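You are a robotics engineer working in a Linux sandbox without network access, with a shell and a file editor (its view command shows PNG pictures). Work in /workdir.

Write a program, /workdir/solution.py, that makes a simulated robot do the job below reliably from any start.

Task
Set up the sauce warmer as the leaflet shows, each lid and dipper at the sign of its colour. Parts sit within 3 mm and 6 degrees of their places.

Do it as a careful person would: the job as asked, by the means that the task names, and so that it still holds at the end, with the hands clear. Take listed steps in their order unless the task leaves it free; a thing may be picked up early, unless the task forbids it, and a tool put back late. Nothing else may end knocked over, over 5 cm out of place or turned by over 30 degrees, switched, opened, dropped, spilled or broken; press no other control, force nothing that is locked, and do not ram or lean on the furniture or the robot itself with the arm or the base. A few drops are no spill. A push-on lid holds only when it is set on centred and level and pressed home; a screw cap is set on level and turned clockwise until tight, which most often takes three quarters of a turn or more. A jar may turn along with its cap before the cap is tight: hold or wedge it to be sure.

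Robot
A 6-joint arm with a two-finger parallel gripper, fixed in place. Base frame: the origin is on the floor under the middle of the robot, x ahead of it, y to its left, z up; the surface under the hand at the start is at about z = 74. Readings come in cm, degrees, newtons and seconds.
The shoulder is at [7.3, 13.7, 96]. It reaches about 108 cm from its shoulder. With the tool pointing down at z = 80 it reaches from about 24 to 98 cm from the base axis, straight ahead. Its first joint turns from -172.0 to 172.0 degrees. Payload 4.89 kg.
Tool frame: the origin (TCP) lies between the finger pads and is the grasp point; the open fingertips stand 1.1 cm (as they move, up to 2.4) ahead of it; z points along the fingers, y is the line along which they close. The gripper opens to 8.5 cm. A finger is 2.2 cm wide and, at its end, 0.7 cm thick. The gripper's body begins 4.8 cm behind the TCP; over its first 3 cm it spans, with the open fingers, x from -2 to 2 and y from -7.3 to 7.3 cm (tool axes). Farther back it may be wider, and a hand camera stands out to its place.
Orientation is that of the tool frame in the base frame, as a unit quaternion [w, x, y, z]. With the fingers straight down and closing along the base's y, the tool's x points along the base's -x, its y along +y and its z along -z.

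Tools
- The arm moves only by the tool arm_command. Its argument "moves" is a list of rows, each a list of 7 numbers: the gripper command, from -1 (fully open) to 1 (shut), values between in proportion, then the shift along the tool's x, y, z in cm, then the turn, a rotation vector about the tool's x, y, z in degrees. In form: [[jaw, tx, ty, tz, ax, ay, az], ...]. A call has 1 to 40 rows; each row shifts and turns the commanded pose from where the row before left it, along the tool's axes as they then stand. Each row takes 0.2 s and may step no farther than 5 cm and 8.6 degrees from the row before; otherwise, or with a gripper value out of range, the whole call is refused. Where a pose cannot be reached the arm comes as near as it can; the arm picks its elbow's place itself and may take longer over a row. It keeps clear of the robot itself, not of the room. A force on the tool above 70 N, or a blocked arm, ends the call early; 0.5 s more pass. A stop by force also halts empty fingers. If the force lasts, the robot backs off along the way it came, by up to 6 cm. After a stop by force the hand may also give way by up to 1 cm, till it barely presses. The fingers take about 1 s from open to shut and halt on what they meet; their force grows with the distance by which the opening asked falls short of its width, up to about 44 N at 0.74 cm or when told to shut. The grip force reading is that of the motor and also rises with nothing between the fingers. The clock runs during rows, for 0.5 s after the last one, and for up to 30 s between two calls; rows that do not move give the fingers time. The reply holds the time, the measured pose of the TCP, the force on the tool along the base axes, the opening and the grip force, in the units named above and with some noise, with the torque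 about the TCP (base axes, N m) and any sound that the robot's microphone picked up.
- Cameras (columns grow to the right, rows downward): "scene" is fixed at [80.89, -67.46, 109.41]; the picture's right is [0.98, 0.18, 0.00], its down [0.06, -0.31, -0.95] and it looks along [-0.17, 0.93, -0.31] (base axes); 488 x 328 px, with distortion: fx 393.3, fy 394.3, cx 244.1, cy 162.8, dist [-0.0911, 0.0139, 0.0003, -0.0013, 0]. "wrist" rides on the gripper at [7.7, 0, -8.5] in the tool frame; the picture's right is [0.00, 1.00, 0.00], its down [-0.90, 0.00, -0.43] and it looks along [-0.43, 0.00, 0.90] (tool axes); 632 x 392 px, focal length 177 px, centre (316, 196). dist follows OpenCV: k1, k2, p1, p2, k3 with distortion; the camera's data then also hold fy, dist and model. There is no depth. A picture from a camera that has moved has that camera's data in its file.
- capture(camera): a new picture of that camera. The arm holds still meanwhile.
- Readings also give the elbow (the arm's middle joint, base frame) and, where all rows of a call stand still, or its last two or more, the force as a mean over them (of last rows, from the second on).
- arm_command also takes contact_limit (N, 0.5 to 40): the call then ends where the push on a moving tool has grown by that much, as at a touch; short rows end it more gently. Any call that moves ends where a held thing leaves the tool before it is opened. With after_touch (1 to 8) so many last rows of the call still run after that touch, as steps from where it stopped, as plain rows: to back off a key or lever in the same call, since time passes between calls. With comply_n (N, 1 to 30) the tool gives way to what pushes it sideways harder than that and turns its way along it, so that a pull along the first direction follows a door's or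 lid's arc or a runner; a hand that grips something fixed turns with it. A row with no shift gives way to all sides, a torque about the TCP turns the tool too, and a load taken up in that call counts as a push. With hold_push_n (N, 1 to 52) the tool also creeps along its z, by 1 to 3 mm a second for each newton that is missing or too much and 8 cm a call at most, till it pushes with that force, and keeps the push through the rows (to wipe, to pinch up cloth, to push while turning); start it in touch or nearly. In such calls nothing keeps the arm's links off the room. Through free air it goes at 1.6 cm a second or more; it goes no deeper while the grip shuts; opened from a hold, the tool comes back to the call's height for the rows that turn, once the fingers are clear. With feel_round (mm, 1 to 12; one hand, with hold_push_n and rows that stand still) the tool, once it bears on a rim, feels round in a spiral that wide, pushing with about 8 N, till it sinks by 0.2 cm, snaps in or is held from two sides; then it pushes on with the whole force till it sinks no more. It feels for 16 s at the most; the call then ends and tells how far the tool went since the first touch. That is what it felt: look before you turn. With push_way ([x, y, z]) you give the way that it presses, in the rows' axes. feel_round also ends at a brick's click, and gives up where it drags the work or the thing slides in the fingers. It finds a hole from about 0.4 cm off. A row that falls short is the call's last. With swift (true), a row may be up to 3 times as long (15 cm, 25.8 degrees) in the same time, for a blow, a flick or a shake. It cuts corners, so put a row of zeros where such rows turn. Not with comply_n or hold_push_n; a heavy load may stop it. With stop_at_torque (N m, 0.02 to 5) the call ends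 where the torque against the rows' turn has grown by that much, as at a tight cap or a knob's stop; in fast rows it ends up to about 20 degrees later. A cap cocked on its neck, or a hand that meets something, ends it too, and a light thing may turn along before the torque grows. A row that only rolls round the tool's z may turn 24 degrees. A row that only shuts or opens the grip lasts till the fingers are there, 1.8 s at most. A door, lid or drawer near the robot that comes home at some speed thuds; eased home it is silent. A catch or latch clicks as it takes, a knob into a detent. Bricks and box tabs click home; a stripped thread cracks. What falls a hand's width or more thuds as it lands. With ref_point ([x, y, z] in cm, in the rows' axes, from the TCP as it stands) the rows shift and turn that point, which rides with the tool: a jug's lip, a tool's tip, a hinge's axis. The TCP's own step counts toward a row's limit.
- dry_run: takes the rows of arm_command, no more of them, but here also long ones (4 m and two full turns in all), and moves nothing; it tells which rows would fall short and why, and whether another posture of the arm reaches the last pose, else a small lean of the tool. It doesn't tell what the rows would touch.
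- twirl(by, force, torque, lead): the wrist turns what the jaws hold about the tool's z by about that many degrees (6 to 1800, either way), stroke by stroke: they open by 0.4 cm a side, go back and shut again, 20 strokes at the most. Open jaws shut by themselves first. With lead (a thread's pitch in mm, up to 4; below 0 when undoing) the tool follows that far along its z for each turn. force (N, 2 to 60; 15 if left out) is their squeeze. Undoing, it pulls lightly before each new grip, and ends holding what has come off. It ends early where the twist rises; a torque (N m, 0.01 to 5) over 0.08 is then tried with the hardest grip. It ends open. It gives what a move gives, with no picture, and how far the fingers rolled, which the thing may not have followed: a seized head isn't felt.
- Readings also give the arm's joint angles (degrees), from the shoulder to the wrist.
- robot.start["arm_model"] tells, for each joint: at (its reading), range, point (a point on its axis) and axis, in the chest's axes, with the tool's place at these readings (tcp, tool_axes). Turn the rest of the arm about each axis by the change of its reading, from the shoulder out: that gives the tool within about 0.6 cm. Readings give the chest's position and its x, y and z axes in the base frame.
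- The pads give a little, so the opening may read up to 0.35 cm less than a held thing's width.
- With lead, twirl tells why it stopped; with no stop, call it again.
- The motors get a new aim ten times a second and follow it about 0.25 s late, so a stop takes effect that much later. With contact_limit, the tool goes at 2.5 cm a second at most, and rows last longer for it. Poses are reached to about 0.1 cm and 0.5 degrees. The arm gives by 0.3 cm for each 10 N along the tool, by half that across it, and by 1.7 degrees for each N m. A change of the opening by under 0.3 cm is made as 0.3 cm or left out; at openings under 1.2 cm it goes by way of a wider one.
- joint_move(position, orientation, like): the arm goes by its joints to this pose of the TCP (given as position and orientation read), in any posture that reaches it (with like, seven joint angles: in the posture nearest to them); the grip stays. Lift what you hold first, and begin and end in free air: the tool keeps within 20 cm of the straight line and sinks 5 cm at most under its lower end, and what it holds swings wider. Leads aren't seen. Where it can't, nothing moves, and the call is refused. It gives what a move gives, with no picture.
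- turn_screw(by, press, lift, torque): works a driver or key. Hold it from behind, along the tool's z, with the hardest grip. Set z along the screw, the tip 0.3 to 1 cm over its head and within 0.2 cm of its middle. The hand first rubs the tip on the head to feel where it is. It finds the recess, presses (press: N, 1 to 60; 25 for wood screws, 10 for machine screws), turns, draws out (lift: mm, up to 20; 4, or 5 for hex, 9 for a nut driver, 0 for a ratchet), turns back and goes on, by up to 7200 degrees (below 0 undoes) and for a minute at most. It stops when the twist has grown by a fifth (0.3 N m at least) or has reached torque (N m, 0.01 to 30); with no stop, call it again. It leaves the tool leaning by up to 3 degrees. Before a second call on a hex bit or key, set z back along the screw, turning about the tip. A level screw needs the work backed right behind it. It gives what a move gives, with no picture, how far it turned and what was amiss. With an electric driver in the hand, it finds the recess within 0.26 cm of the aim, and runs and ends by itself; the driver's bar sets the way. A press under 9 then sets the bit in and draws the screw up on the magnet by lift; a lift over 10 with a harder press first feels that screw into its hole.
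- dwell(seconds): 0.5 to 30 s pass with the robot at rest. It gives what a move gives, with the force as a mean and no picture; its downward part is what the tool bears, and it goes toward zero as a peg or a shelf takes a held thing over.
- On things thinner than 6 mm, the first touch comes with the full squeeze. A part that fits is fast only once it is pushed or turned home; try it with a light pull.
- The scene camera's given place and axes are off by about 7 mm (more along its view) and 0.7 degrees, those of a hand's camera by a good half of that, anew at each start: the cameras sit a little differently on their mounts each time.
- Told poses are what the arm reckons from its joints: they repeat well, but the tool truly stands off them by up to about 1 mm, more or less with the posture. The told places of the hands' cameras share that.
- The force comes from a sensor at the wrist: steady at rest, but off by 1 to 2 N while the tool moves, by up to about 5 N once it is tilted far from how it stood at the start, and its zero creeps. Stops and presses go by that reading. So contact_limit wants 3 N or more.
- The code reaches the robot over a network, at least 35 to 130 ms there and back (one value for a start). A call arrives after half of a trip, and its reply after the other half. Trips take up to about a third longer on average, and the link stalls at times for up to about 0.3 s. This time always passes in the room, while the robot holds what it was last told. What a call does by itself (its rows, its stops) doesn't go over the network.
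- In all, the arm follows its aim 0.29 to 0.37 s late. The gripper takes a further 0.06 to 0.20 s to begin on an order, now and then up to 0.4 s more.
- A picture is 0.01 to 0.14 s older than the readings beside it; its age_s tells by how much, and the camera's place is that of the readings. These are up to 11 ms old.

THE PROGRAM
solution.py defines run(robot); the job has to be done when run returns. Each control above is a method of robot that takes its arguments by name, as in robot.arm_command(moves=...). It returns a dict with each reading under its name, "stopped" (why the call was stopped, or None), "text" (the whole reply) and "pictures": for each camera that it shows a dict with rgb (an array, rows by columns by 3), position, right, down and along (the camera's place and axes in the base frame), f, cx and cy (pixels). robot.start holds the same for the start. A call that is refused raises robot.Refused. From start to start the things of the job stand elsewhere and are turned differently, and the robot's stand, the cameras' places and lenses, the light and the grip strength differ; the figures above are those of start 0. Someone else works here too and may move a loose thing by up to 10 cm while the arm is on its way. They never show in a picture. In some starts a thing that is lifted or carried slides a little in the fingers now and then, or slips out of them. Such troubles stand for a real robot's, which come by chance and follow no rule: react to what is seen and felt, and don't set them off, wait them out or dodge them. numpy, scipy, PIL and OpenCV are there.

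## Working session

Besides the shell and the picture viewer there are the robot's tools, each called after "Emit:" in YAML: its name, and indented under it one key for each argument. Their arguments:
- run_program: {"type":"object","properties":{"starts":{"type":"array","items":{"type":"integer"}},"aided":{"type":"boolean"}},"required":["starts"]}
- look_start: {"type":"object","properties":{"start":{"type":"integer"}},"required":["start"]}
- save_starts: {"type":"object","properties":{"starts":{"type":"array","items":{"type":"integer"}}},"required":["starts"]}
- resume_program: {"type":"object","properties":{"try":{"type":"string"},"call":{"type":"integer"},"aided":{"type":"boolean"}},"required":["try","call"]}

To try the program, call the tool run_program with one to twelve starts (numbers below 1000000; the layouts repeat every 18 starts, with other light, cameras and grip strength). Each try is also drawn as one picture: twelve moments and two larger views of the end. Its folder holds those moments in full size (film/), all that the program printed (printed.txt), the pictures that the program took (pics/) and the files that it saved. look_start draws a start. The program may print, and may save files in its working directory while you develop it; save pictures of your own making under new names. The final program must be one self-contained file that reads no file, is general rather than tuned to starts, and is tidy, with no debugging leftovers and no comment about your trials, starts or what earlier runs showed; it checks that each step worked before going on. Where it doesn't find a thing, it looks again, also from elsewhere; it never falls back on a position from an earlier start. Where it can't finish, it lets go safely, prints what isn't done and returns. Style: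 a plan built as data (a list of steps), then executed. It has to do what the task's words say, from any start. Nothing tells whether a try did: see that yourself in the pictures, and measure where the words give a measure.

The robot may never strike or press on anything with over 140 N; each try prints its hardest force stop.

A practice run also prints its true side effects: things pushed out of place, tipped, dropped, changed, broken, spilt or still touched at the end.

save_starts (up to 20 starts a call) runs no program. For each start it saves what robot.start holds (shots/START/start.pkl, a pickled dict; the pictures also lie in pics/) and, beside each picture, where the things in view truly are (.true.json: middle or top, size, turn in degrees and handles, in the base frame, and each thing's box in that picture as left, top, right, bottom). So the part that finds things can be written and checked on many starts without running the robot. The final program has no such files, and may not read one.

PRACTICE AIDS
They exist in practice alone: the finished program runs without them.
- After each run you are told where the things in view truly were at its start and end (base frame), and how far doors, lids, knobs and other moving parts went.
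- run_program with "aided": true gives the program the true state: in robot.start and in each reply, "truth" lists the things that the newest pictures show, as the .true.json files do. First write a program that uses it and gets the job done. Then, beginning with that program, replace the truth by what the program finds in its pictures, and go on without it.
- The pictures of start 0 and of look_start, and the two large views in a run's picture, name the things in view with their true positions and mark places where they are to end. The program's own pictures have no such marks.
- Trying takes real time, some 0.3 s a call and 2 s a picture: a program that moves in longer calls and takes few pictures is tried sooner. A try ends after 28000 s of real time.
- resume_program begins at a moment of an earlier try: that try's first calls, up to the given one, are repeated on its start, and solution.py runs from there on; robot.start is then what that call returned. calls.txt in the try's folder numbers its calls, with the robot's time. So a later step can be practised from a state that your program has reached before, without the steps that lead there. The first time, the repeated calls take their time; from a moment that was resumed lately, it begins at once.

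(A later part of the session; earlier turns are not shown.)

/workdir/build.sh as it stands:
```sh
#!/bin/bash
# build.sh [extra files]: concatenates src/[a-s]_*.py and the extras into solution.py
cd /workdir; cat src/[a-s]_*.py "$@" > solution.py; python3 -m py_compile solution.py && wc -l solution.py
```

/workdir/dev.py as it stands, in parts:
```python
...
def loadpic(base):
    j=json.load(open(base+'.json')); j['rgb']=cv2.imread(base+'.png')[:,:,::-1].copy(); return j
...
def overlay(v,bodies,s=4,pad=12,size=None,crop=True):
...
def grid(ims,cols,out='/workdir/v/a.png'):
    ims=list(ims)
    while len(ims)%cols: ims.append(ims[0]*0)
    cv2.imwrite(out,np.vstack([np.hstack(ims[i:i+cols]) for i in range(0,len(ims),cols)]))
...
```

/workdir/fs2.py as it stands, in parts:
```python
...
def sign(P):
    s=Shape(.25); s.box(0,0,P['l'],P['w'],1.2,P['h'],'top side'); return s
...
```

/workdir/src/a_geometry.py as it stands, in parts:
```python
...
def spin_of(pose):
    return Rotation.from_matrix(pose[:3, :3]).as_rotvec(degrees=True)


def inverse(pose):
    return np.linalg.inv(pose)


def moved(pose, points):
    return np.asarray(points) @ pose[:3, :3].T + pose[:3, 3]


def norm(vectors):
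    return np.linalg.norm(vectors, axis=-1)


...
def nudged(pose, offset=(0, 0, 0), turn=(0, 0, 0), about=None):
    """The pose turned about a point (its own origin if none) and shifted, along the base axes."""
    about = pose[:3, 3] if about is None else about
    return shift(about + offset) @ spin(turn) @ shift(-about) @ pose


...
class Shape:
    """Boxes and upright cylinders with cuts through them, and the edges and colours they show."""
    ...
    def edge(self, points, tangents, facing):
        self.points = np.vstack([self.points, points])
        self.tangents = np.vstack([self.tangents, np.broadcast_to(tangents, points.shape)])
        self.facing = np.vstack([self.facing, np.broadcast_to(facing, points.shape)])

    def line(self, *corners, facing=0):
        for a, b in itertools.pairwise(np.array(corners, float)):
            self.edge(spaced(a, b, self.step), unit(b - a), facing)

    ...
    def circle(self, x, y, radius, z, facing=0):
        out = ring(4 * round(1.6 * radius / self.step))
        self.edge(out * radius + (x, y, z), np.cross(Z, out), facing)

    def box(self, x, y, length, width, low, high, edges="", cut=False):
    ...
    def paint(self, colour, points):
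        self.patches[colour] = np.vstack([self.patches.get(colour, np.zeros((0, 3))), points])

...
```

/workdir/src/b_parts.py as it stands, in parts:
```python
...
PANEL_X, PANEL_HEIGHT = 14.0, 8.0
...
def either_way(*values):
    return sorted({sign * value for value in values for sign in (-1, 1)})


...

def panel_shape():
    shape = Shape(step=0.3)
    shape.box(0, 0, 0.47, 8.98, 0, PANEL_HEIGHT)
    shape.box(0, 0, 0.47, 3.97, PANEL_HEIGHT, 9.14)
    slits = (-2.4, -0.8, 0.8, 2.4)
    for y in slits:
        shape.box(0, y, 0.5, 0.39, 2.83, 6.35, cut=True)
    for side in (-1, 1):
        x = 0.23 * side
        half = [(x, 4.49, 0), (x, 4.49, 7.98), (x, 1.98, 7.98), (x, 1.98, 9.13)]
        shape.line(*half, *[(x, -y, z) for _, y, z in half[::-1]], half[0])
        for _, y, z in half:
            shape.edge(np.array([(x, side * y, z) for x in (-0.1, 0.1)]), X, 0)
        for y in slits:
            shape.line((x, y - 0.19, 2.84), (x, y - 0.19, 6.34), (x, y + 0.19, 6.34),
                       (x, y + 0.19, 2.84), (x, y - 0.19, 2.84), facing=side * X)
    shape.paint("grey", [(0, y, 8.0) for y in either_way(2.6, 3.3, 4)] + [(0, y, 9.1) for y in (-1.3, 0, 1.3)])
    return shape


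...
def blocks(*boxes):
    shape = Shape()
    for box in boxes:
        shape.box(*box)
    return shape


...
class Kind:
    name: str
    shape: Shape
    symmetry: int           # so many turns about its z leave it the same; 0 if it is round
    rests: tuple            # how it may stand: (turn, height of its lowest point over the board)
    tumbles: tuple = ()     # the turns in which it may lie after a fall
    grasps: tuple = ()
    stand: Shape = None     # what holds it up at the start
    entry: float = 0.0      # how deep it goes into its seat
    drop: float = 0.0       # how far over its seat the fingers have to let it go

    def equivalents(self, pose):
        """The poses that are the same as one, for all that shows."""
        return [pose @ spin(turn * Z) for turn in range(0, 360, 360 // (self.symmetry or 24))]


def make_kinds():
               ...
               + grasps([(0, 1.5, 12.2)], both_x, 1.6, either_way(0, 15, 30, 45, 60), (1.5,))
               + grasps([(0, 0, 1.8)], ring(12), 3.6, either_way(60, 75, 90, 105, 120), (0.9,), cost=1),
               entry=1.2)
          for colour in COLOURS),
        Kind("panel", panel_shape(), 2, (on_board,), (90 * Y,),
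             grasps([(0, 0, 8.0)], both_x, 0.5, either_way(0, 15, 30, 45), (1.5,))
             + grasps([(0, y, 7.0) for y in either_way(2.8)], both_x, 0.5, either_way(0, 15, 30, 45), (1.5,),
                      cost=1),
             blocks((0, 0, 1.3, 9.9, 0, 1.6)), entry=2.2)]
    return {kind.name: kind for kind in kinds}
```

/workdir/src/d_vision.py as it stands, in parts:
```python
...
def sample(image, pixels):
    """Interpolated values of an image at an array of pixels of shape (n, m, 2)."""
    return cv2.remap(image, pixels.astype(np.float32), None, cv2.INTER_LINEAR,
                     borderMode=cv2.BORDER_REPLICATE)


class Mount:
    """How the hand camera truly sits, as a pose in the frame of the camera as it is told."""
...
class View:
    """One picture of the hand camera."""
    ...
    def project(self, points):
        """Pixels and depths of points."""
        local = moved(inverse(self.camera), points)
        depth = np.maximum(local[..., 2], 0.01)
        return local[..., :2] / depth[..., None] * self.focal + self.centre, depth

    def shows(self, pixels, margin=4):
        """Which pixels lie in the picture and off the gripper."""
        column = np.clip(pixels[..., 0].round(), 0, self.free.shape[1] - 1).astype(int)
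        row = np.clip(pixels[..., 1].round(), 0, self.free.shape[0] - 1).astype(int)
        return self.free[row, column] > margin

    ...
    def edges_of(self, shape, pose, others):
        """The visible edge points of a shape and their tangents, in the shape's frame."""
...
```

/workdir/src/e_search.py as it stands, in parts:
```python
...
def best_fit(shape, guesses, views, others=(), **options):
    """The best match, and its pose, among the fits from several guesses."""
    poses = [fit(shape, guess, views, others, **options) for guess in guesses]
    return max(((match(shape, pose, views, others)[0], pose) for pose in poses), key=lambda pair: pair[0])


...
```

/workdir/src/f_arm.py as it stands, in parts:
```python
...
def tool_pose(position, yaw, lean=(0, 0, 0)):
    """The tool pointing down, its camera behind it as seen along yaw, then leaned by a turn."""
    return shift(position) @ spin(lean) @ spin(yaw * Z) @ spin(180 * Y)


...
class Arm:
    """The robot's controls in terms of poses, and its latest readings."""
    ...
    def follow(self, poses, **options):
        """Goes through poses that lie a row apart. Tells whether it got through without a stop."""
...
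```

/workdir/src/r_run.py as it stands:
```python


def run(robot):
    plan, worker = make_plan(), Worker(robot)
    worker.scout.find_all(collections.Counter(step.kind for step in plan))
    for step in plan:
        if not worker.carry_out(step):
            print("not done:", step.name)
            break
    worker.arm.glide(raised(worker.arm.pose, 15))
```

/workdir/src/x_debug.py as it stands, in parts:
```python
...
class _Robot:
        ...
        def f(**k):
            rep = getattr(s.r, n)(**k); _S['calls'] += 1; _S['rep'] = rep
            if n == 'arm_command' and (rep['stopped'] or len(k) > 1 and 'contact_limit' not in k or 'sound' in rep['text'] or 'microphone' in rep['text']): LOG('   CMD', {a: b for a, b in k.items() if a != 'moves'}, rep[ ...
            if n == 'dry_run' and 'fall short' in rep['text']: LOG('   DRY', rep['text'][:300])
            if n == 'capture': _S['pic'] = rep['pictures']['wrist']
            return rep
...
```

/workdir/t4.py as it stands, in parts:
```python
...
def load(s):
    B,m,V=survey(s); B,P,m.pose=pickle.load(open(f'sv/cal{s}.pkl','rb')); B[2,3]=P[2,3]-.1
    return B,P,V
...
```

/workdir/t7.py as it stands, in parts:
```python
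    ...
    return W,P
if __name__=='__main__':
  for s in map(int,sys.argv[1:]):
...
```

```bash
cd /workdir && cat runs/012_start2/log.txt; cat > show.py <<'E'
# show.py RUN idx...|tag=.. : overlays of the logged fits
from dev import *
kinds=make_kinds()
def fits(run): return pickle.load(open(glob.glob(f'/workdir/runs/{run}*/fits.pkl')[0],'rb'))
def views(run,F):
    d=glob.glob(f'/workdir/runs/{run}*/')[0]; m=Mount(); m.pose=F['mount']; out=[]
    for n,op,tool in F['views']:
        v=View(loadpic(f'{d}pics/{n:03d}_wrist'),op,m); v.tool=tool; v.n=n; out.append(v)
    return out
def others(F): return [(kinds[n].shape,p) for n,p in F['others']]+[(kinds[n].stand,p) for n,p in F['stands']]
if __name__=='__main__':
    run=sys.argv[1]; A=fits(run); ims=[]
    for a in sys.argv[2:]:
        n,_,kind=a.partition(':')
        for F in [F for F in A if F['views'][-1][0]==int(n) and (kind in F['kind'])][:1]:
            v=views(run,F)[-1]; im=overlay(v,[(kinds[F['kind']].shape,F['pose'])],pad=25,size=(500,400)); cv2.putText(im,f"{n} {F['tag']} {F['kind']}",(3,14),0,.5,(0,255,255),1); ims.append(im)
    grid(ims,min(3,len(ims)))
E
ls runs/012_start2/pics | head -60 | tr '\n' ' '
```

```text
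[119] board [58.35 25.16 75.07] -45.0 mount [ 0.06 -0.01 -0.02] [ 0.17  0.22 -0.11] base [61.68 30.17 75.17] [-0.15 -0.02 -0.  ]
[119] left candle: pick at [-10.7  -9.4   1.2] tilt 1 cost 1.2 w4.38 lean 1/0 clr 1.6/0.9
[127]   refit candle True m0.80/0.6 [ 0.05 -0.02  0.01] [-0.  -0.2  0.3]
[140]   hold w4.36 m0.79/0.3 [ 0.05 -0.02 -0.07] [-0.2 -0.5 -0. ]
[147]   hold w4.36 m0.68/0.3 [-0.   -0.01 -0.05] [-0.2 -0.5 -0. ]
[152]   hold w4.36 m0.72/0.3 [ 0.03 -0.02  0.01] [0.3 0.3 0. ]
[157]   hold w4.36 m0.75/0.3 [-0.02  0.   -0.05] [-0.1 -0.  -0. ]
[162]    CMD {'contact_limit': 4} stopped in row 11: the force on the tool changed by as much as was asked; the commanded pose now lies on the row's line, as far along as the tool got | [-0.6  0.1  0.3]
[162]   lower short 0.23 force [-0.6  0.1  0.3]
[166]   refit candle True m0.82/0.6 [ 0.01 -0.01  0.15] [-0.3 -3.7 -0. ]
[166]   SITS left candle True [ 0.01 -0.01  0.15] [-0.3 -3.7 -0. ]
[166] middle candle: pick at [ 28.8 -18.5   0.8] tilt 17 cost 1.4 w4.38 lean 17/0 clr 1.8/0.9
[174]   refit candle True m0.79/0.6 [-0.04  0.1   0.03] [ 0.2 -0.3  1.1]
[187]   hold w4.32 m0.67/0.3 [-0.05 -0.03  0.03] [ 1.4 -1.   0. ]
[194]   hold w4.32 m0.78/0.3 [ 0.07 -0.02  0.1 ] [-1.   1.5 -0. ]
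[199]   hold w4.32 m0.75/0.3 [-0.01 -0.01  0.02] [-0.4 -0.2  0. ]
[204]   hold w4.32 m0.79/0.3 [-0.02 -0.01  0.01] [-0.  -0.2 -0. ]
[209]    CMD {'contact_limit': 4} stopped in row 13: the force on the tool changed by as much as was asked; the commanded pose now lies on the row's line, as far along as the tool got | [-0.5  0.   0.6]
[209]   lower short -0.14 force [-0.5  0.   0.6]
[213]   refit candle True m0.75/0.6 [-0.12  0.05 -0.04] [0.4 1.8 0. ]
[213]   SITS middle candle True [-0.12  0.05 -0.04] [0.4 1.8 0. ]
[213] right candle: pick at [  1.1 -18.2   0.9] tilt 20 cost 1.5 w4.38 lean 20/0 clr 1.9/0.9
[221]   refit candle True m0.81/0.6 [0.03 0.11 0.04] [ 0.6 -2.   5.8]
[234]   hold w4.39 m0.79/0.3 [ 0.1  -0.06 -0.07] [-0.   1.8  0. ]
[241]   hold w4.39 m0.80/0.4 [0.   0.01 0.17] [ 0.5  2.2 -0. ]
[246]   hold w4.39 m0.76/0.4 [-0.07  0.01  0.01] [ 0.1 -0.1 -0. ]
[251]   hold w4.39 m0.74/0.4 [0.03 0.01 0.05] [-0.1 -0.2  0. ]
[256]    CMD {'contact_limit': 4} stopped in row 13: the force on the tool changed by as much as was asked; the commanded pose now lies on the row's line, as far along as the tool got | [-0.9 -0.1  0.3]
[256]   lower short -0.08 force [-0.9 -0.1  0.3]
[260]   refit candle True m0.77/0.6 [-0.16 -0.05 -0.04] [-0.9  1.6 -0. ]
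[260]   SITS right candle True [-0.16 -0.05 -0.04] [-0.9  1.6 -0. ]
[260] left panel: pick at [20.9 -2.   4.7] tilt 0 cost 0.3 w0.5 lean 0/0 clr 3.0/3.0
[268]   refit panel True m0.56/0.2 [-0.02  0.04  0.  ] [-0.   0.  -0.2]
[281]   hold w0.47 m0.67/0.1 [0.24 0.02 0.47] [0.9 4.6 0.6]
[288]   hold w0.47 m0.50/0.1 [0.05 0.03 0.02] [-0.5 -3.   1.5]
[293]   hold w0.47 m0.70/0.1 [0.13 0.03 0.01] [-2.9  5.6  2.7]
[298]   hold w0.47 m0.63/0.1 [0.14 0.01 0.  ] [0.  2.2 0.1]
[303]   hold w0.47 m0.64/0.1 [ 0.08 -0.   -0.01] [-0.3  4.9 -0.4]
[308]    CMD {'contact_limit': 4} stopped in row 4: the force on the tool changed by as much as was asked; the commanded pose now lies on the row's line, as far along as the tool got | [-0.4  0.4 -0.8]
[308]   lower short 2.59 force [-0.4  0.4 -0.8]
[310]   hold w0.47 m0.63/0.2 [ 0.24 -0.01 -0.  ] [ 1.7 -2.5 -0.6]
[315]   hold w0.47 m0.66/0.1 [-0.89  0.01  0.08] [-1.4 -8.7  1.3]
[320]   hold w0.47 m0.64/0.1 [0.05 0.01 0.01] [-1.   2.9 -0.1]
[320]   refit base True m0.72/0.5 [-0.06 -0.02  0.01] [-0.1  0.  -0. ]
[325]   hold w0.47 m0.69/0.1 [0.02 0.   0.02] [-0.3  3.3 -0.5]
[330]    CMD {'contact_limit': 4} stopped in row 7: the force on the tool changed by as much as was asked; the commanded pose now lies on the row's line, as far along as the tool got | [-0.9  0.9 -0.4]
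[330]   lower short 2.31 force [-0.9  0.9 -0.4]
[331]    CMD {'hold_push_n': 8, 'feel_round': 4, 'push_way': [0.15697681968703334, 0.06389195506785275, 0.9855334069216285]} stopped in row 3: it sank and bears again, or is held from two sides; the commanded pose is now the measured one | ent since the first touch: [0.34, -0.41, -2.23] chest position: [0.01, -0.01, 96.0] chest axes: [[1.0, 0.0, 0.0], [0.0, 1.0, 0.0], [0.0, 0.0, 1.0]] stopped in row 3: it sank and bears again, or is held from two sides; the commanded pose is now the measured one
[335]   refit panel False m0.06/0.3 [0. 0. 0.] [-0.  0.  0.]
[335]  TROUBLE not where it was: panel
[363]   search panel 1 [0.36] 1s
[363]   found again panel [-15.1   7.5   6.4] -> [-16.8   8.1   5.2] tilt 8
[363] left panel: pick at [-16.8   8.1   5.2] tilt 8 cost 0.2 w0.5 lean 8/0 clr 3.0/3.0
[371]   refit panel True m0.42/0.2 [-0.02  0.02 -0.  ] [ 0.   0.1 -0.3]
[385]  TROUBLE the fingers did not close on it as they should
[413]   search panel 1 [0.37] 1s
[413]   found again panel [-16.3   8.1   5.5] -> [-16.8   8.2   4.6] tilt 11
[413] left panel: pick at [-16.8   8.2   4.6] tilt 11 cost 1.0 w0.5 lean 18/15 clr 2.5/3.0
[421]   refit panel True m0.48/0.2 [ 0.03  0.41 -0.  ] [ 0.1  0.3 -0.3]
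[426]    CMD {'contact_limit': 6} stopped in row 14: the force on the tool changed by as much as was asked; the commanded pose now lies on the row's line, as far along as the tool got | [ 0.5  0.4 -0.8]
[427]  TROUBLE the fingers met something
[455]   search panel 1 [0.39] 1s
[455]   found again panel [-16.9   7.8   4.6] -> [-16.9   8.2   4.7] tilt 10
[455] left panel: pick at [-16.9   8.2   4.7] tilt 10 cost 1.0 w0.5 lean 17/15 clr 2.6/3.0
[463]   refit panel True m0.51/0.2 [-0.1   0.3   0.02] [ 0.3 -0.3  1.5]
[468]    CMD {'contact_limit': 6} stopped in row 15: the force on the tool changed by as much as was asked; the commanded pose now lies on the row's line, as far along as the tool got | [ 0.6  0.1 -0.8]
[469]  TROUBLE the fingers met something
[497]   found again panel [-16.9   8.5   4.7] -> [-13.6  19.8   4.5] tilt 20
[497] left panel: pick at [-13.6  19.8   4.5] tilt 20 cost 1.3 w0.5 lean 23/15 clr 3.0/3.0
[505]   refit panel True m0.52/0.1 [-0.03 -0.02  0.01] [ 0.  -0.   0.1]
[519]  TROUBLE the fingers did not close on it as they should
[547]   search panel 1 [] 1s
[547]   search panel 3 [0.37] 2s
[547]   found again panel [-13.6  19.8   4.5] -> [-16.7   8.    4.8] tilt 9
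[547] left panel: pick at [-16.7   8.    4.8] tilt 9 cost 1.0 w0.5 lean 20/15 clr 2.6/3.0
[555]   refit panel True m0.48/0.1 [-0.02  0.01  0.  ] [ 0.1 -0.1  0.4]
[560]    CMD {'contact_limit': 6} stopped in row 16: the force on the tool changed by as much as was asked; the commanded pose now lies on the row's line, as far along as the tool got | [ 0.3 -1.3  0.1]
[561]  TROUBLE the fingers met something
[589]   search panel 1 [0.4] 1s
[589]   found again panel [-16.7   8.    4.8] -> [-16.9   8.2   4.6] tilt 10
[589] left panel: pick at [-16.9   8.2   4.6] tilt 10 cost 1.2 w0.5 lean 10/0 clr 1.7/3.0
[597]   refit panel False m0.25/0.1 [ 0.  0. -0.] [-0. -0.  0.]
[597]  TROUBLE not where it was: panel
[625]   search panel 1 [0.43] 1s
[625]   found again panel [-16.9   8.2   4.6] -> [-0.5 21.7  4.6] tilt 20
[625] left panel: pick at [-0.5 21.7  4.6] tilt 20 cost 1.7 w0.5 lean 20/0 clr 3.0/3.0
[633]   refit panel True m0.39/0.1 [ 0.08 -0.    0.03] [ 0.1 -0.1 -0.4]
[648] END 687s real, cpu 61s, clock 829.3
000_scene.json 000_scene.png 000_wrist.json 000_wrist.png 008_wrist.json 008_wrist.png 016_wrist.json 016_wrist.png 024_wrist.json 024_wrist.png 033_wrist.json 033_wrist.png 041_wrist.json 041_wrist.png 049_wrist.json 049_wrist.png 057_wrist.json 057_wrist.png 065_wrist.json 065_wrist.png 073_wrist.json 073_wrist.png 081_wrist.json 081_wrist.png 089_wrist.json 089_wrist.png 098_wrist.json 098_wrist.png 106_wrist.json 106_wrist.png 114_wrist.json 114_wrist.png 122_wrist.json 122_wrist.png 130_wrist.json 130_wrist.png 138_wrist.json 138_wrist.png 147_wrist.json 147_wrist.png 162_wrist.json 162_wrist.png 170_wrist.json 170_wrist.png 175_wrist.json 175_wrist.png 181_wrist.json 181_wrist.png 191_wrist.json 191_wrist.png 200_wrist.json 200_wrist.png 214_wrist.json 214_wrist.png 222_wrist.json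 222_wrist.png 227_wrist.json 227_wrist.png 232_wrist.json 232_wrist.png 
```

```bash
cd /workdir && sed -n 1,20p runs/012_start2/calls.txt; ls runs/012_start2/pics/*.png | wc -l; grep -c capture runs/012_start2/calls.txt; cat runs/012_start2/pics/008_wrist.json
```

```text
1 0.1 s dry_run
2 3.4 s arm_command
3 4.5 s arm_command
4 5.6 s arm_command
5 6.8 s arm_command
6 7.9 s arm_command
7 7.9 s capture
8 8.0 s dry_run
9 11.3 s arm_command
10 12.4 s arm_command
11 13.5 s arm_command
12 14.6 s arm_command
13 15.8 s arm_command
14 15.8 s capture
15 15.9 s dry_run
16 20.4 s arm_command
17 21.5 s arm_command
18 22.6 s arm_command
19 23.7 s arm_command
20 24.8 s arm_command
83
81
{"position": [40.18, -4.41, 130.66], "right": [0.1101, 0.9939, 0.0018], "down": [0.8991, -0.1003, 0.4261], "along": [0.4236, -0.0453, -0.9047], "f": 176.9, "cx": 316.0, "cy": 196.0, "age_s": 0.028}
```

```bash
cd /workdir && python3 - <<'E'
import re
s=open('show.py').read()
s=s.replace("    for n,op,tool in F['views']:\n        v=View(loadpic(f'{d}pics/{n:03d}_wrist'),op,m)","    caps=[int(l.split()[0]) for l in open(d+'calls.txt') if 'capture' in l]; files=sorted(glob.glob(d+'pics/*_wrist.png'),key=lambda f:int(f.split('/')[-1].split('_')[0])); files=[f for f in files if '/000_' not in f]\n    for n,op,tool in F['views']:\n        v=View(loadpic(files[caps.index(n)][:-4]),op,m)")
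open('show.py','w').write(s)
E
cat > t9.py <<'E'
from show import *
A=fits('012'); ims=[]
for n in (268,281,288,293,303,335):
    F=[F for F in A if F['views'][-1][0]==n and F['kind']=='panel'][0]; v=views('012',F)[0]
    im=v.rgb[60:330,216:416,::-1]; ims.append(cv2.resize((255*(im/255.)**.7).astype(np.uint8),None,fx=2.6,fy=2.6,interpolation=cv2.INTER_CUBIC))
grid(ims,3)
E
python3 t9.py
```

```text
(no output)
```

View /workdir/v/a.png

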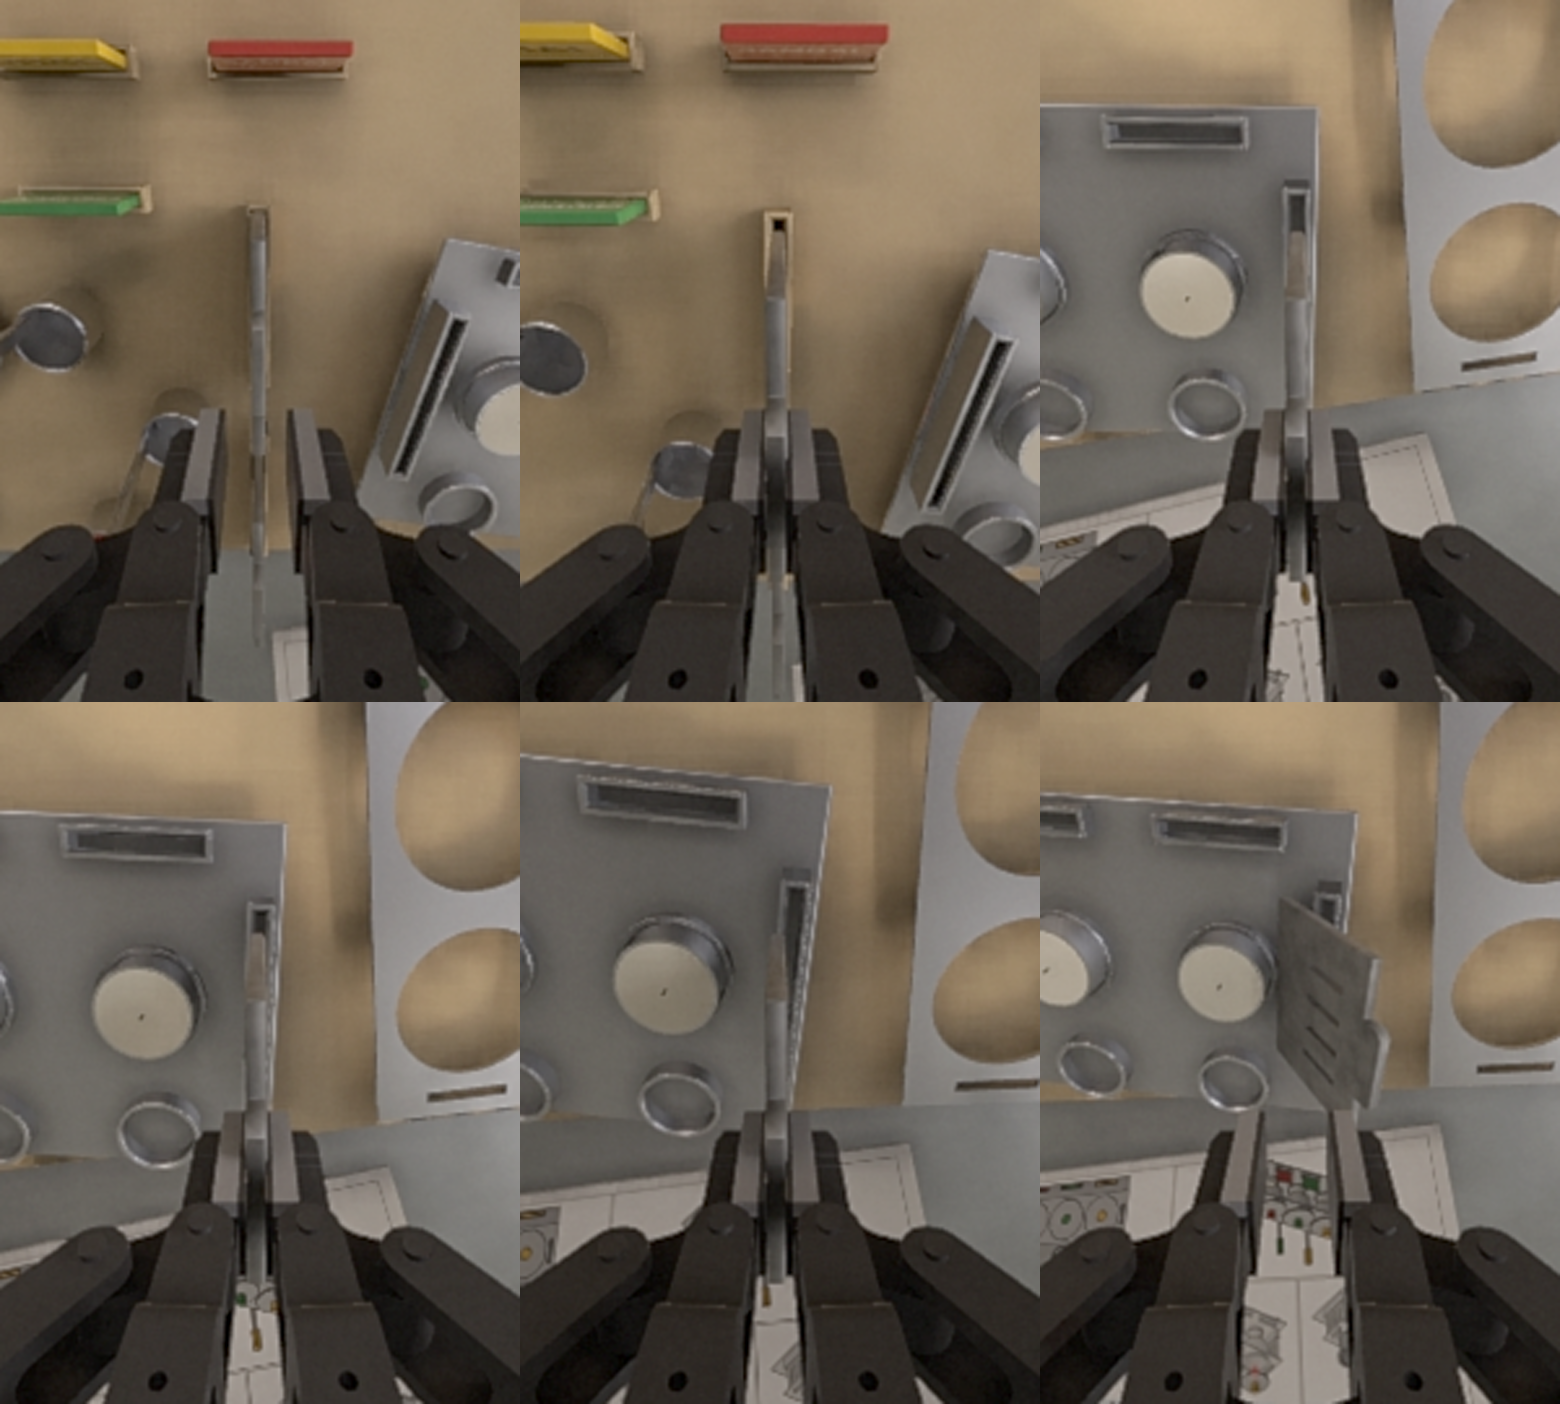

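```bash
cd /workdir && cat > t9.py <<'E'
from show import *
A=fits('012'); H=[F for F in A if F['tag']=='hold' and F['kind']=='panel']
v0=views('012',H[0])[0]; hold=inverse(v0.tool)@H[0]['before']
W=1500; img=np.full((len(H)*120,W,3),255,np.uint8)
for i,F in enumerate(H):
    v=views('012',F)[0]; P=v.tool@hold
    e=moved(inverse(P),v.eye); s=np.sign(e[1])
    C=moved(P,[(0,s*4.5,0),(0,s*4.5,8),(0,s*2,8),(0,s*2,9.15),(0,-s*2,9.15)]); uv=v.project(C)[0]
    rows=np.arange(130,300,.25); u=np.interp(rows,uv[:,1],uv[:,0])
    prof=np.mean([sample(v.tones,np.dstack([u+d,rows]))[0] for d in (-1.2,0,1.2)],0); sl=norm(prof[4:]-prof[:-4])
    X_=lambda r:int((r-130)/170*W)
    for r in uv[:,1]: cv2.line(img,(X_(r),i*120),(X_(r),i*120+119),(255,0,255),1)
    cv2.polylines(img,[np.int32([(X_(r),i*120+118-min(118,x*400)) for r,x in zip(rows[2:-2],sl)])],False,(0,0,0))
    cv2.polylines(img,[np.int32([(X_(r),i*120+60-(x-prof.mean())*50) for r,x in zip(rows,prof.mean(1))])],False,(255,100,0))
cv2.imwrite('v/a.png',img)
E
python3 t9.py
```

```text
(no output)
```

View /workdir/v/a.png

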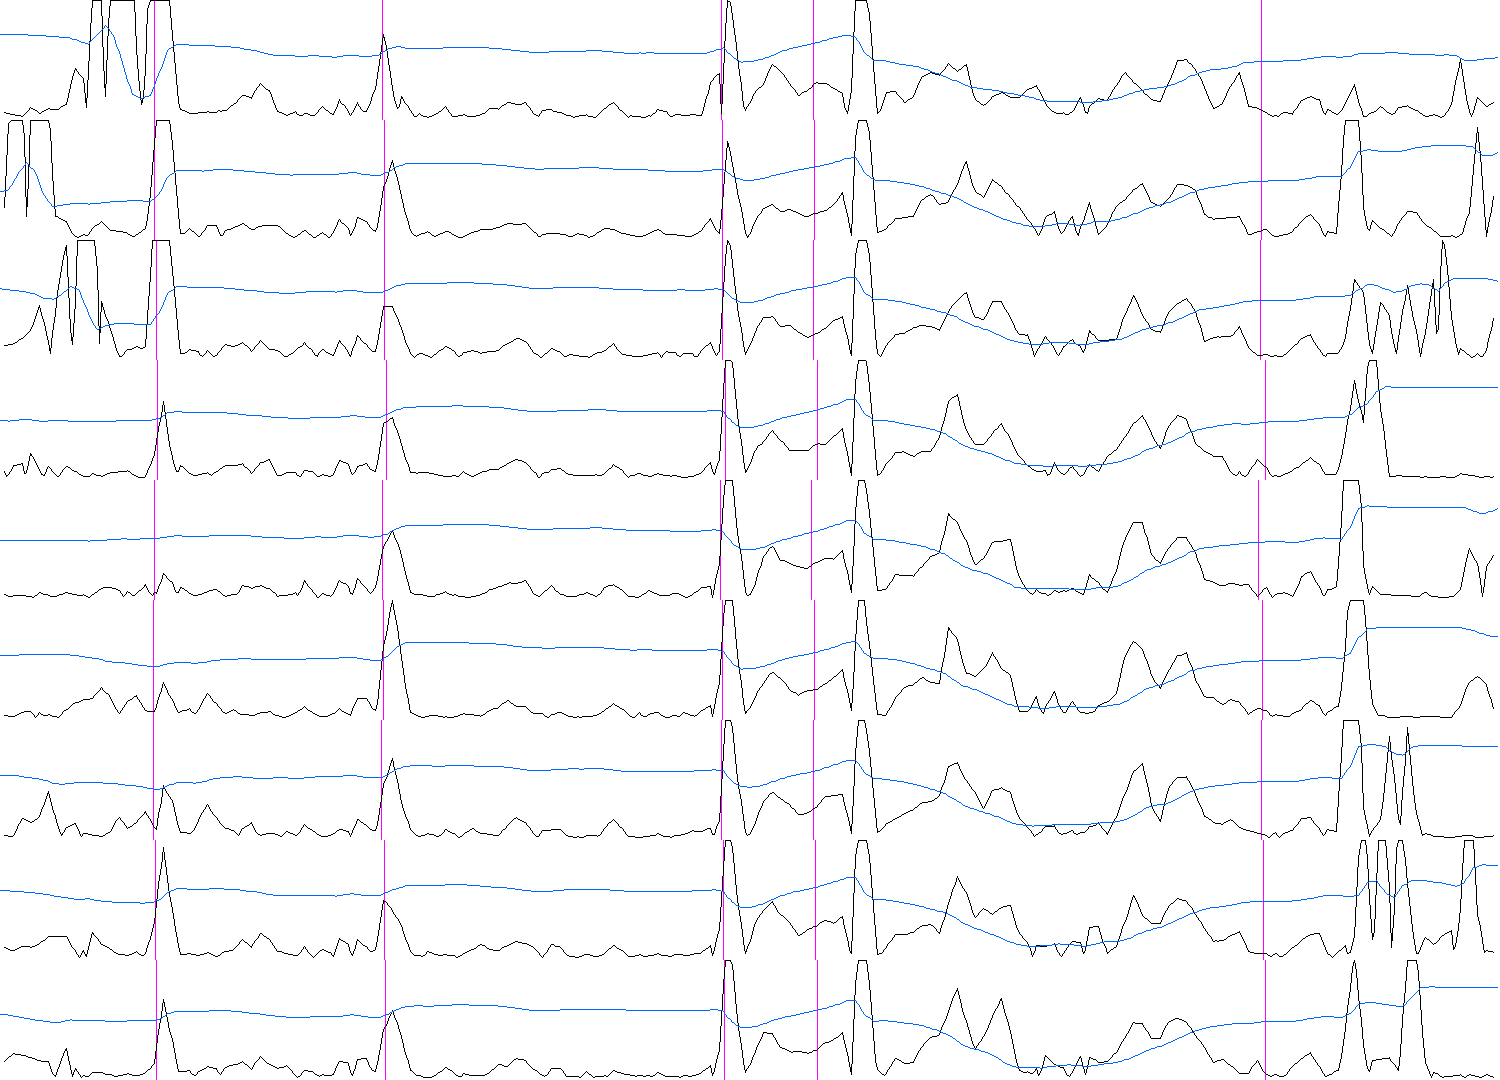

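```bash
cd /workdir && cat > t9.py <<'E'
from show import *
A=fits('012'); F0=[F for F in A if F['kind']=='panel'][0]
d=glob.glob('runs/012*/')[0]; m=Mount(); m.pose=F0['mount']
files=sorted(glob.glob(d+'pics/*_wrist.png'))[1:]
P2=[p for n,p in F0['others'] if n=='panel'][0]
sh=kinds['panel'].shape; R=[]
for f in files[:45]:
    v=View(loadpic(f[:-4]),8.5,m)
    for P in [P2]+([F0['pose']] if int(f.split('/')[-1][:3])<290 else []):
        e=moved(inverse(P),v.eye)-(0,0,9); uv=v.project(moved(P,[(0,0,9)]))[0]
        if v.shows(uv,15)[0]: R.append((abs(e[0])/norm(e)**2,v,P))
R.sort(key=lambda r:-r[0]); ims=[]
for _,v,P in R[:6]:
    y,z=np.meshgrid(np.arange(-5.5,5.5,.022),np.arange(11,3,-.022)); e=moved(inverse(P),v.eye)
    pts=moved(P,np.dstack([0*y+.25*np.sign(e[0]),y,z])); im=cv2.remap(v.rgb[:,:,::-1],v.project(pts)[0].astype(np.float32),None,cv2.INTER_CUBIC)
    im=(255*(im/255.)**.7).astype(np.uint8)
    for zz in (8,9,10): 
        for yy in range(-5,6): cv2.circle(im,(int((yy+5.5)/.022),int((11-zz)/.022)),1,(255,0,255),-1)
    cv2.putText(im,str(e.round()),(3,14),0,.5,(0,255,255),1); ims.append(im)
grid(ims,3)
E
python3 t9.py
```

```text
(no output)
```

View /workdir/v/a.png

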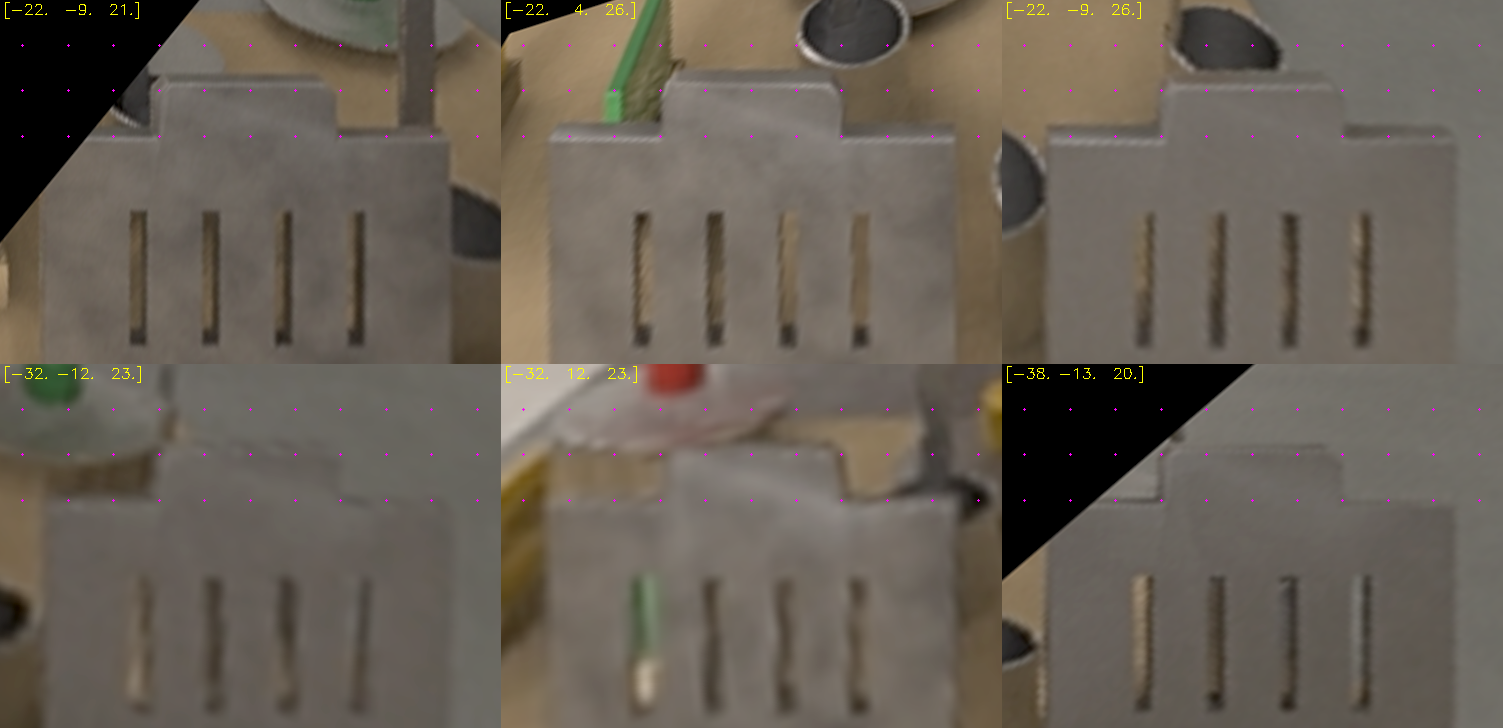

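```bash
cd /workdir && cat > /tmp/st.py <<'E'

def run(robot):
    np.set_printoptions(precision=3,suppress=True)
    arm=Arm(robot)
    for g in (tool_pose((50,10,100),30), tool_pose((70,-10,98),-30,(10,15,0)), tool_pose((70.3,-10.2,97),-30,(10,16,0))):
        arm.follow(line(arm.pose,g))
        for i in range(5):
            print(i,arm.pose[:3,3]-g[:3,3],spin_of(arm.pose@inverse(g)))
            arm.follow([g,g] if i<3 else [arm.pose])
    r=robot.arm_command(moves=[[-1,0,0,0,0,0,0]]); print(r['text'])
E
./build.sh /tmp/st.py
```

```text
1615 solution.py
```

Emit:
run_program:
  starts: [2]

```text
start 2: the program ran to its end; ended at 22 s after 19 calls; force stops 0; side effects: none; picture: runs/013_start2/film.png
truly, at the start (base frame, cm): warmer base middle [61.6, 30.1, 77.0], turned -55.0 degrees; warming candle middle [44.1, 26.1, 76.1], turned -144.0 degrees; sauce pot middle [17.0, 44.3, 77.6], turned 23.0 degrees; yellow knob lid middle [85.8, -2.3, 76.6], turned -45.0 degrees; yellow dipper middle [89.4, 13.2, 82.0], turned 146.0 degrees; yellow dhal sign middle [70.0, -4.2, 77.2], turned -45.0 degrees; warming candle middle [46.1, 11.5, 75.7], turned 106.0 degrees; sauce pot middle [23.2, 55.0, 77.2], turned -45.0 degrees; green knob lid middle [97.2, 3.1, 76.6], turned -104.0 degrees; green dipper middle [79.8, 2.6, 82.0], turned -151.0 degrees; green chutney sign middle [73.9, -0.4, 77.2], turned -45.0 degrees; warming candle middle [65.6, -8.3, 75.7], turned 162.0 degrees; sauce pot middle [42.2, 62.6, 77.6], turned -165.0 degrees; red knob lid middle [79.3, -15.6, 76.6], turned 62.0 degrees; red dipper middle [80.2, 10.8, 82.0], turned -137.0 degrees; red sambal sign middle [63.6, 2.1, 77.2], turned -45.0 degrees
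truly, at the end (base frame, cm): warmer base middle [61.6, 30.1, 77.0], turned -55.0 degrees; warming candle middle [44.1, 26.1, 76.1], turned -144.0 degrees; sauce pot middle [17.0, 44.3, 77.6], turned 23.0 degrees; yellow knob lid middle [85.8, -2.3, 76.6], turned -45.0 degrees; yellow dipper middle [89.4, 13.2, 82.0], turned 146.0 degrees; yellow dhal sign middle [70.0, -4.2, 77.2], turned -45.0 degrees; warming candle middle [46.1, 11.5, 75.7], turned 106.0 degrees; sauce pot middle [23.2, 55.0, 77.2], turned -45.0 degrees; green knob lid middle [97.2, 3.1, 76.6], turned -104.0 degrees; green dipper middle [79.8, 2.6, 82.0], turned -151.0 degrees; green chutney sign middle [73.9, -0.4, 77.2], turned -45.0 degrees; warming candle middle [65.6, -8.3, 75.7], turned 162.0 degrees; red knob lid middle [79.3, -15.6, 76.6], turned 62.0 degrees; red dipper middle [80.2, 10.8, 82.0], turned -137.0 degrees; red sambal sign middle [63.6, 2.1, 77.2], turned -45.0 degrees; end panel middle [71.6, 9.0, 79.6], turned -45.0 degrees
0 [0.01 0.01 0.01] [-0.081 -0.14   0.128]
1 [0.01 0.   0.01] [0.111 0.03  0.018]
2 [0.01 0.   0.01] [0.111 0.03  0.018]
3 [0.01 0.   0.01] [0.111 0.03  0.018]
4 [0.01 0.   0.01] [0.111 0.03  0.018]
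0 [-0.1  -0.09  0.  ] [-0.432 -0.047 -0.213]
1 [-0.02 -0.04 -0.03] [ 0.196  0.037 -0.207]
2 [0.05 0.1  0.1 ] [0.16  0.003 0.415]
3 [-0.03 -0.02 -0.01] [ 0.196  0.037 -0.207]
4 [-0.03 -0.02 -0.01] [ 0.196  0.037 -0.207]
0 [-0.04  0.   -0.02] [-0.163  0.069  0.294]
1 [ 0.08 -0.06 -0.03] [-0.168 -0.024 -0.305]
2 [-0.04  0.02  0.04] [-0.168 -0.024 -0.305]
3 [-0.03  0.01 -0.02] [0.35  0.165 0.342]
4 [-0.03  0.01 -0.02] [0.35  0.165 0.342]
clock: 22.2
position: [70.27, -10.2, 96.98]
orientation: [-0.159, 0.252, 0.953, 0.05]
ft_force: [0.1, -1.8, -0.5]
mean force: [0.01, -1.57, -0.2]
wrist_torque: [0.25, 0.02, -0.09]
gripper_width: 8.53
grip_force: 0.1
joint angles: [-22.1, 33.5, 0.0, 68.9, 83.5, 86.7, 6.9]
elbow: [28.0, -8.21, 131.5]
joints allow a turn about the tool's z of: [160.0, -180.0]
chest position: [-0.0, -0.01, 96.0]
chest axes: [[1.0, 0.0, 0.0], [0.0, 1.0, 0.0], [0.0, 0.0, 1.0]]
```

```bash
cd /workdir
python3 - <<'E'
def sub(f,a,b,n=1):
    s=open(f).read(); assert a in s,(f,a); open(f,'w').write(s.replace(a,b,n))
sub('src/b_parts.py','''def panel_shape():
    shape = Shape(step=0.3)
    shape.box(0, 0, 0.47, 8.98, 0, PANEL_HEIGHT)
    shape.box(0, 0, 0.47, 3.97, PANEL_HEIGHT, 9.14)
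    slits = (-2.4, -0.8, 0.8, 2.4)
    for y in slits:
        shape.box(0, y, 0.5, 0.39, 2.83, 6.35, cut=True)
    for side in (-1, 1):
        x = 0.23 * side
        half = [(x, 4.49, 0), (x, 4.49, 7.98), (x, 1.98, 7.98), (x, 1.98, 9.13)]
        shape.line(*half, *[(x, -y, z) for _, y, z in half[::-1]], half[0])
        for _, y, z in half:
            shape.edge(np.array([(x, side * y, z) for x in (-0.1, 0.1)]), X, 0)
        for y in slits:
            shape.line((x, y - 0.19, 2.84), (x, y - 0.19, 6.34), (x, y + 0.19, 6.34),
                       (x, y + 0.19, 2.84), (x, y - 0.19, 2.84), facing=side * X)
    shape.paint("grey", [(0, y, 8.0) for y in either_way(2.6, 3.3, 4)] + [(0, y, 9.1) for y in (-1.3, 0, 1.3)])
    return shape
''','''def panel_shape(faces=True):
    """Without its faces, only its corners: all that tells its pose when it is seen edge on."""
    shape = Shape(step=0.3)
    shape.box(0, 0, 0.47, 8.94, 0, PANEL_HEIGHT - 0.02)
    shape.box(0, 0, 0.47, 3.96, PANEL_HEIGHT - 0.02, 8.95)
    shape.box(0, 0, 0.47, 3.6, 8.95, 9.15)
    corners = [(4.47, 0), (4.47, 7.98), (1.98, 7.98), (1.8, 9.15)]
    corners += [(-y, z) for y, z in corners[::-1]]
    for y, z in corners:
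        shape.edge(np.array([(x, y, z) for x in (-0.1, 0, 0.1)]), X, 0)
    for side in (-1, 1) if faces else ():
        x = 0.23 * side
        shape.line(*[(x, y, z) for y, z in corners + corners[:1]])
        for y in either_way(0.8, 2.4):
            shape.line((x, y - 0.19, 2.84), (x, y - 0.19, 6.34), (x, y + 0.19, 6.34),
                       (x, y + 0.19, 2.84), (x, y - 0.19, 2.84), facing=side * X)
    shape.paint("grey", [(0, y, 8.0) for y in either_way(2.6, 3.3, 4)] + [(0, y, 9.1) for y in (-1.3, 0, 1.3)])
    return shape
''')
sub('src/b_parts.py','''    drop: float = 0.0       # how far over its seat the fingers have to let it go
''','''    drop: float = 0.0       # how far over its seat the fingers have to let it go
    in_hand: Shape = None   # what shows of it in the fingers, if that is not its shape
''')
sub('src/b_parts.py','''blocks((0, 0, 1.3, 9.9, 0, 1.6)), entry=2.2)]''','''blocks((0, 0, 1.3, 9.9, 0, 1.6)), entry=2.2, in_hand=panel_shape(faces=False))]''')
sub('src/d_vision.py','def shows(self, pixels, margin=4):','def shows(self, pixels, margin=2.5):')
E
cat > t9.py <<'E'
from show import *
A=fits('012'); H=[F for F in A if F['tag']=='hold' and F['kind']=='panel']
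v0=views('012',H[0])[0]; hold=inverse(v0.tool)@H[0]['before']; sh=kinds['panel'].in_hand
for F in H:
    v=views('012',F)[0]; P=v.tool@hold; R=v.tool[:3,:3]; o=dict(give=(0.3,0.03,0.2,.3,8,.3),axes=R); out=''
    for drop,turn in ((0,0),(-.7,8),(-.3,-9)):
        P0=nudged(P,-drop*Z,turn*R[:,1],v.tool[:3,3]); t=time.time()
        m,Q=best_fit(sh,[P0],[v],others(F),**o)
        slid=[nudged(P0,-d*Z,t*R[:,1],v.tool[:3,3]) for d in (0,.4,.8,1.2) for t in (-12,-6,0,6,12)]
        m2,Q2=best_fit(sh,slid,[v],others(F),reaches=(5,3,2,1.2),**o)
        out+=f' | {m:.2f} {m2:.2f}'+''.join(f" {(q[:3,3]-P[:3,3])@R} {(spin_of(q@inverse(P))@R)[1]:.1f}" for q in ([Q] if drop==0 else [Q2]))
    print(len(v.edges_of(sh,P,others(F))[0]),out,f'{time.time()-t:.1f}s')
E
python3 t9.py
```

```text
8  | 0.27 0.27 [-0.04  0.   -0.02] -0.3 | 0.22 0.38 [ 0.73  0.   -0.36] 3.6 | 0.18 0.35 [ 0.45  0.   -0.32] 2.1 0.2s
6  | 0.23 0.28 [-0.07  0.   -0.  ] -0.5 | 0.13 0.30 [ 1.36  0.   -0.32] 7.5 | 0.12 0.24 [-0.01  0.   -0.3 ] -0.7 0.2s
7  | 0.24 0.31 [-0.03  0.   -0.02] -0.1 | 0.15 0.36 [ 0.9   0.   -0.35] 4.6 | 0.15 0.31 [ 0.03  0.   -0.31] -0.5 0.2s
8  | 0.29 0.29 [-0.04  0.   -0.  ] -0.3 | 0.00 0.30 [ 0.03 -0.01 -0.34] -0.6 | 0.17 0.30 [ 0.02 -0.01 -0.32] -0.6 0.2s
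7  | 0.19 0.22 [-0.02  0.   -0.01] 0.1 | 0.00 0.24 [ 0.37 -0.01 -0.31] 1.7 | 0.16 0.24 [ 0.33 -0.01 -0.29] 1.5 0.2s
6  | 0.20 0.27 [-0.    0.    0.01] 0.2 | 0.09 0.27 [ 0.98 -0.02 -0.3 ] 5.4 | 0.20 0.27 [ 0.26 -0.02 -0.26] 1.2 0.2s
8  | 0.27 0.28 [-0.11  0.    0.01] -0.5 | 0.00 0.30 [-0.14  0.    0.08] -0.5 | 0.19 0.31 [-0.14  0.    0.11] -0.4 0.2s
8  | 0.34 0.33 [-0.06  0.   -0.02] -0.5 | 0.08 0.32 [-0.08  0.    0.07] -0.3 | 0.14 0.31 [-0.09  0.    0.08] -0.3 0.2s
7  | 0.30 0.30 [-0.07  0.   -0.  ] -0.4 | 0.00 0.34 [-0.02 -0.02 -0.31] -0.7 | 0.15 0.33 [-0.02 -0.02 -0.29] -0.7 0.2s
```

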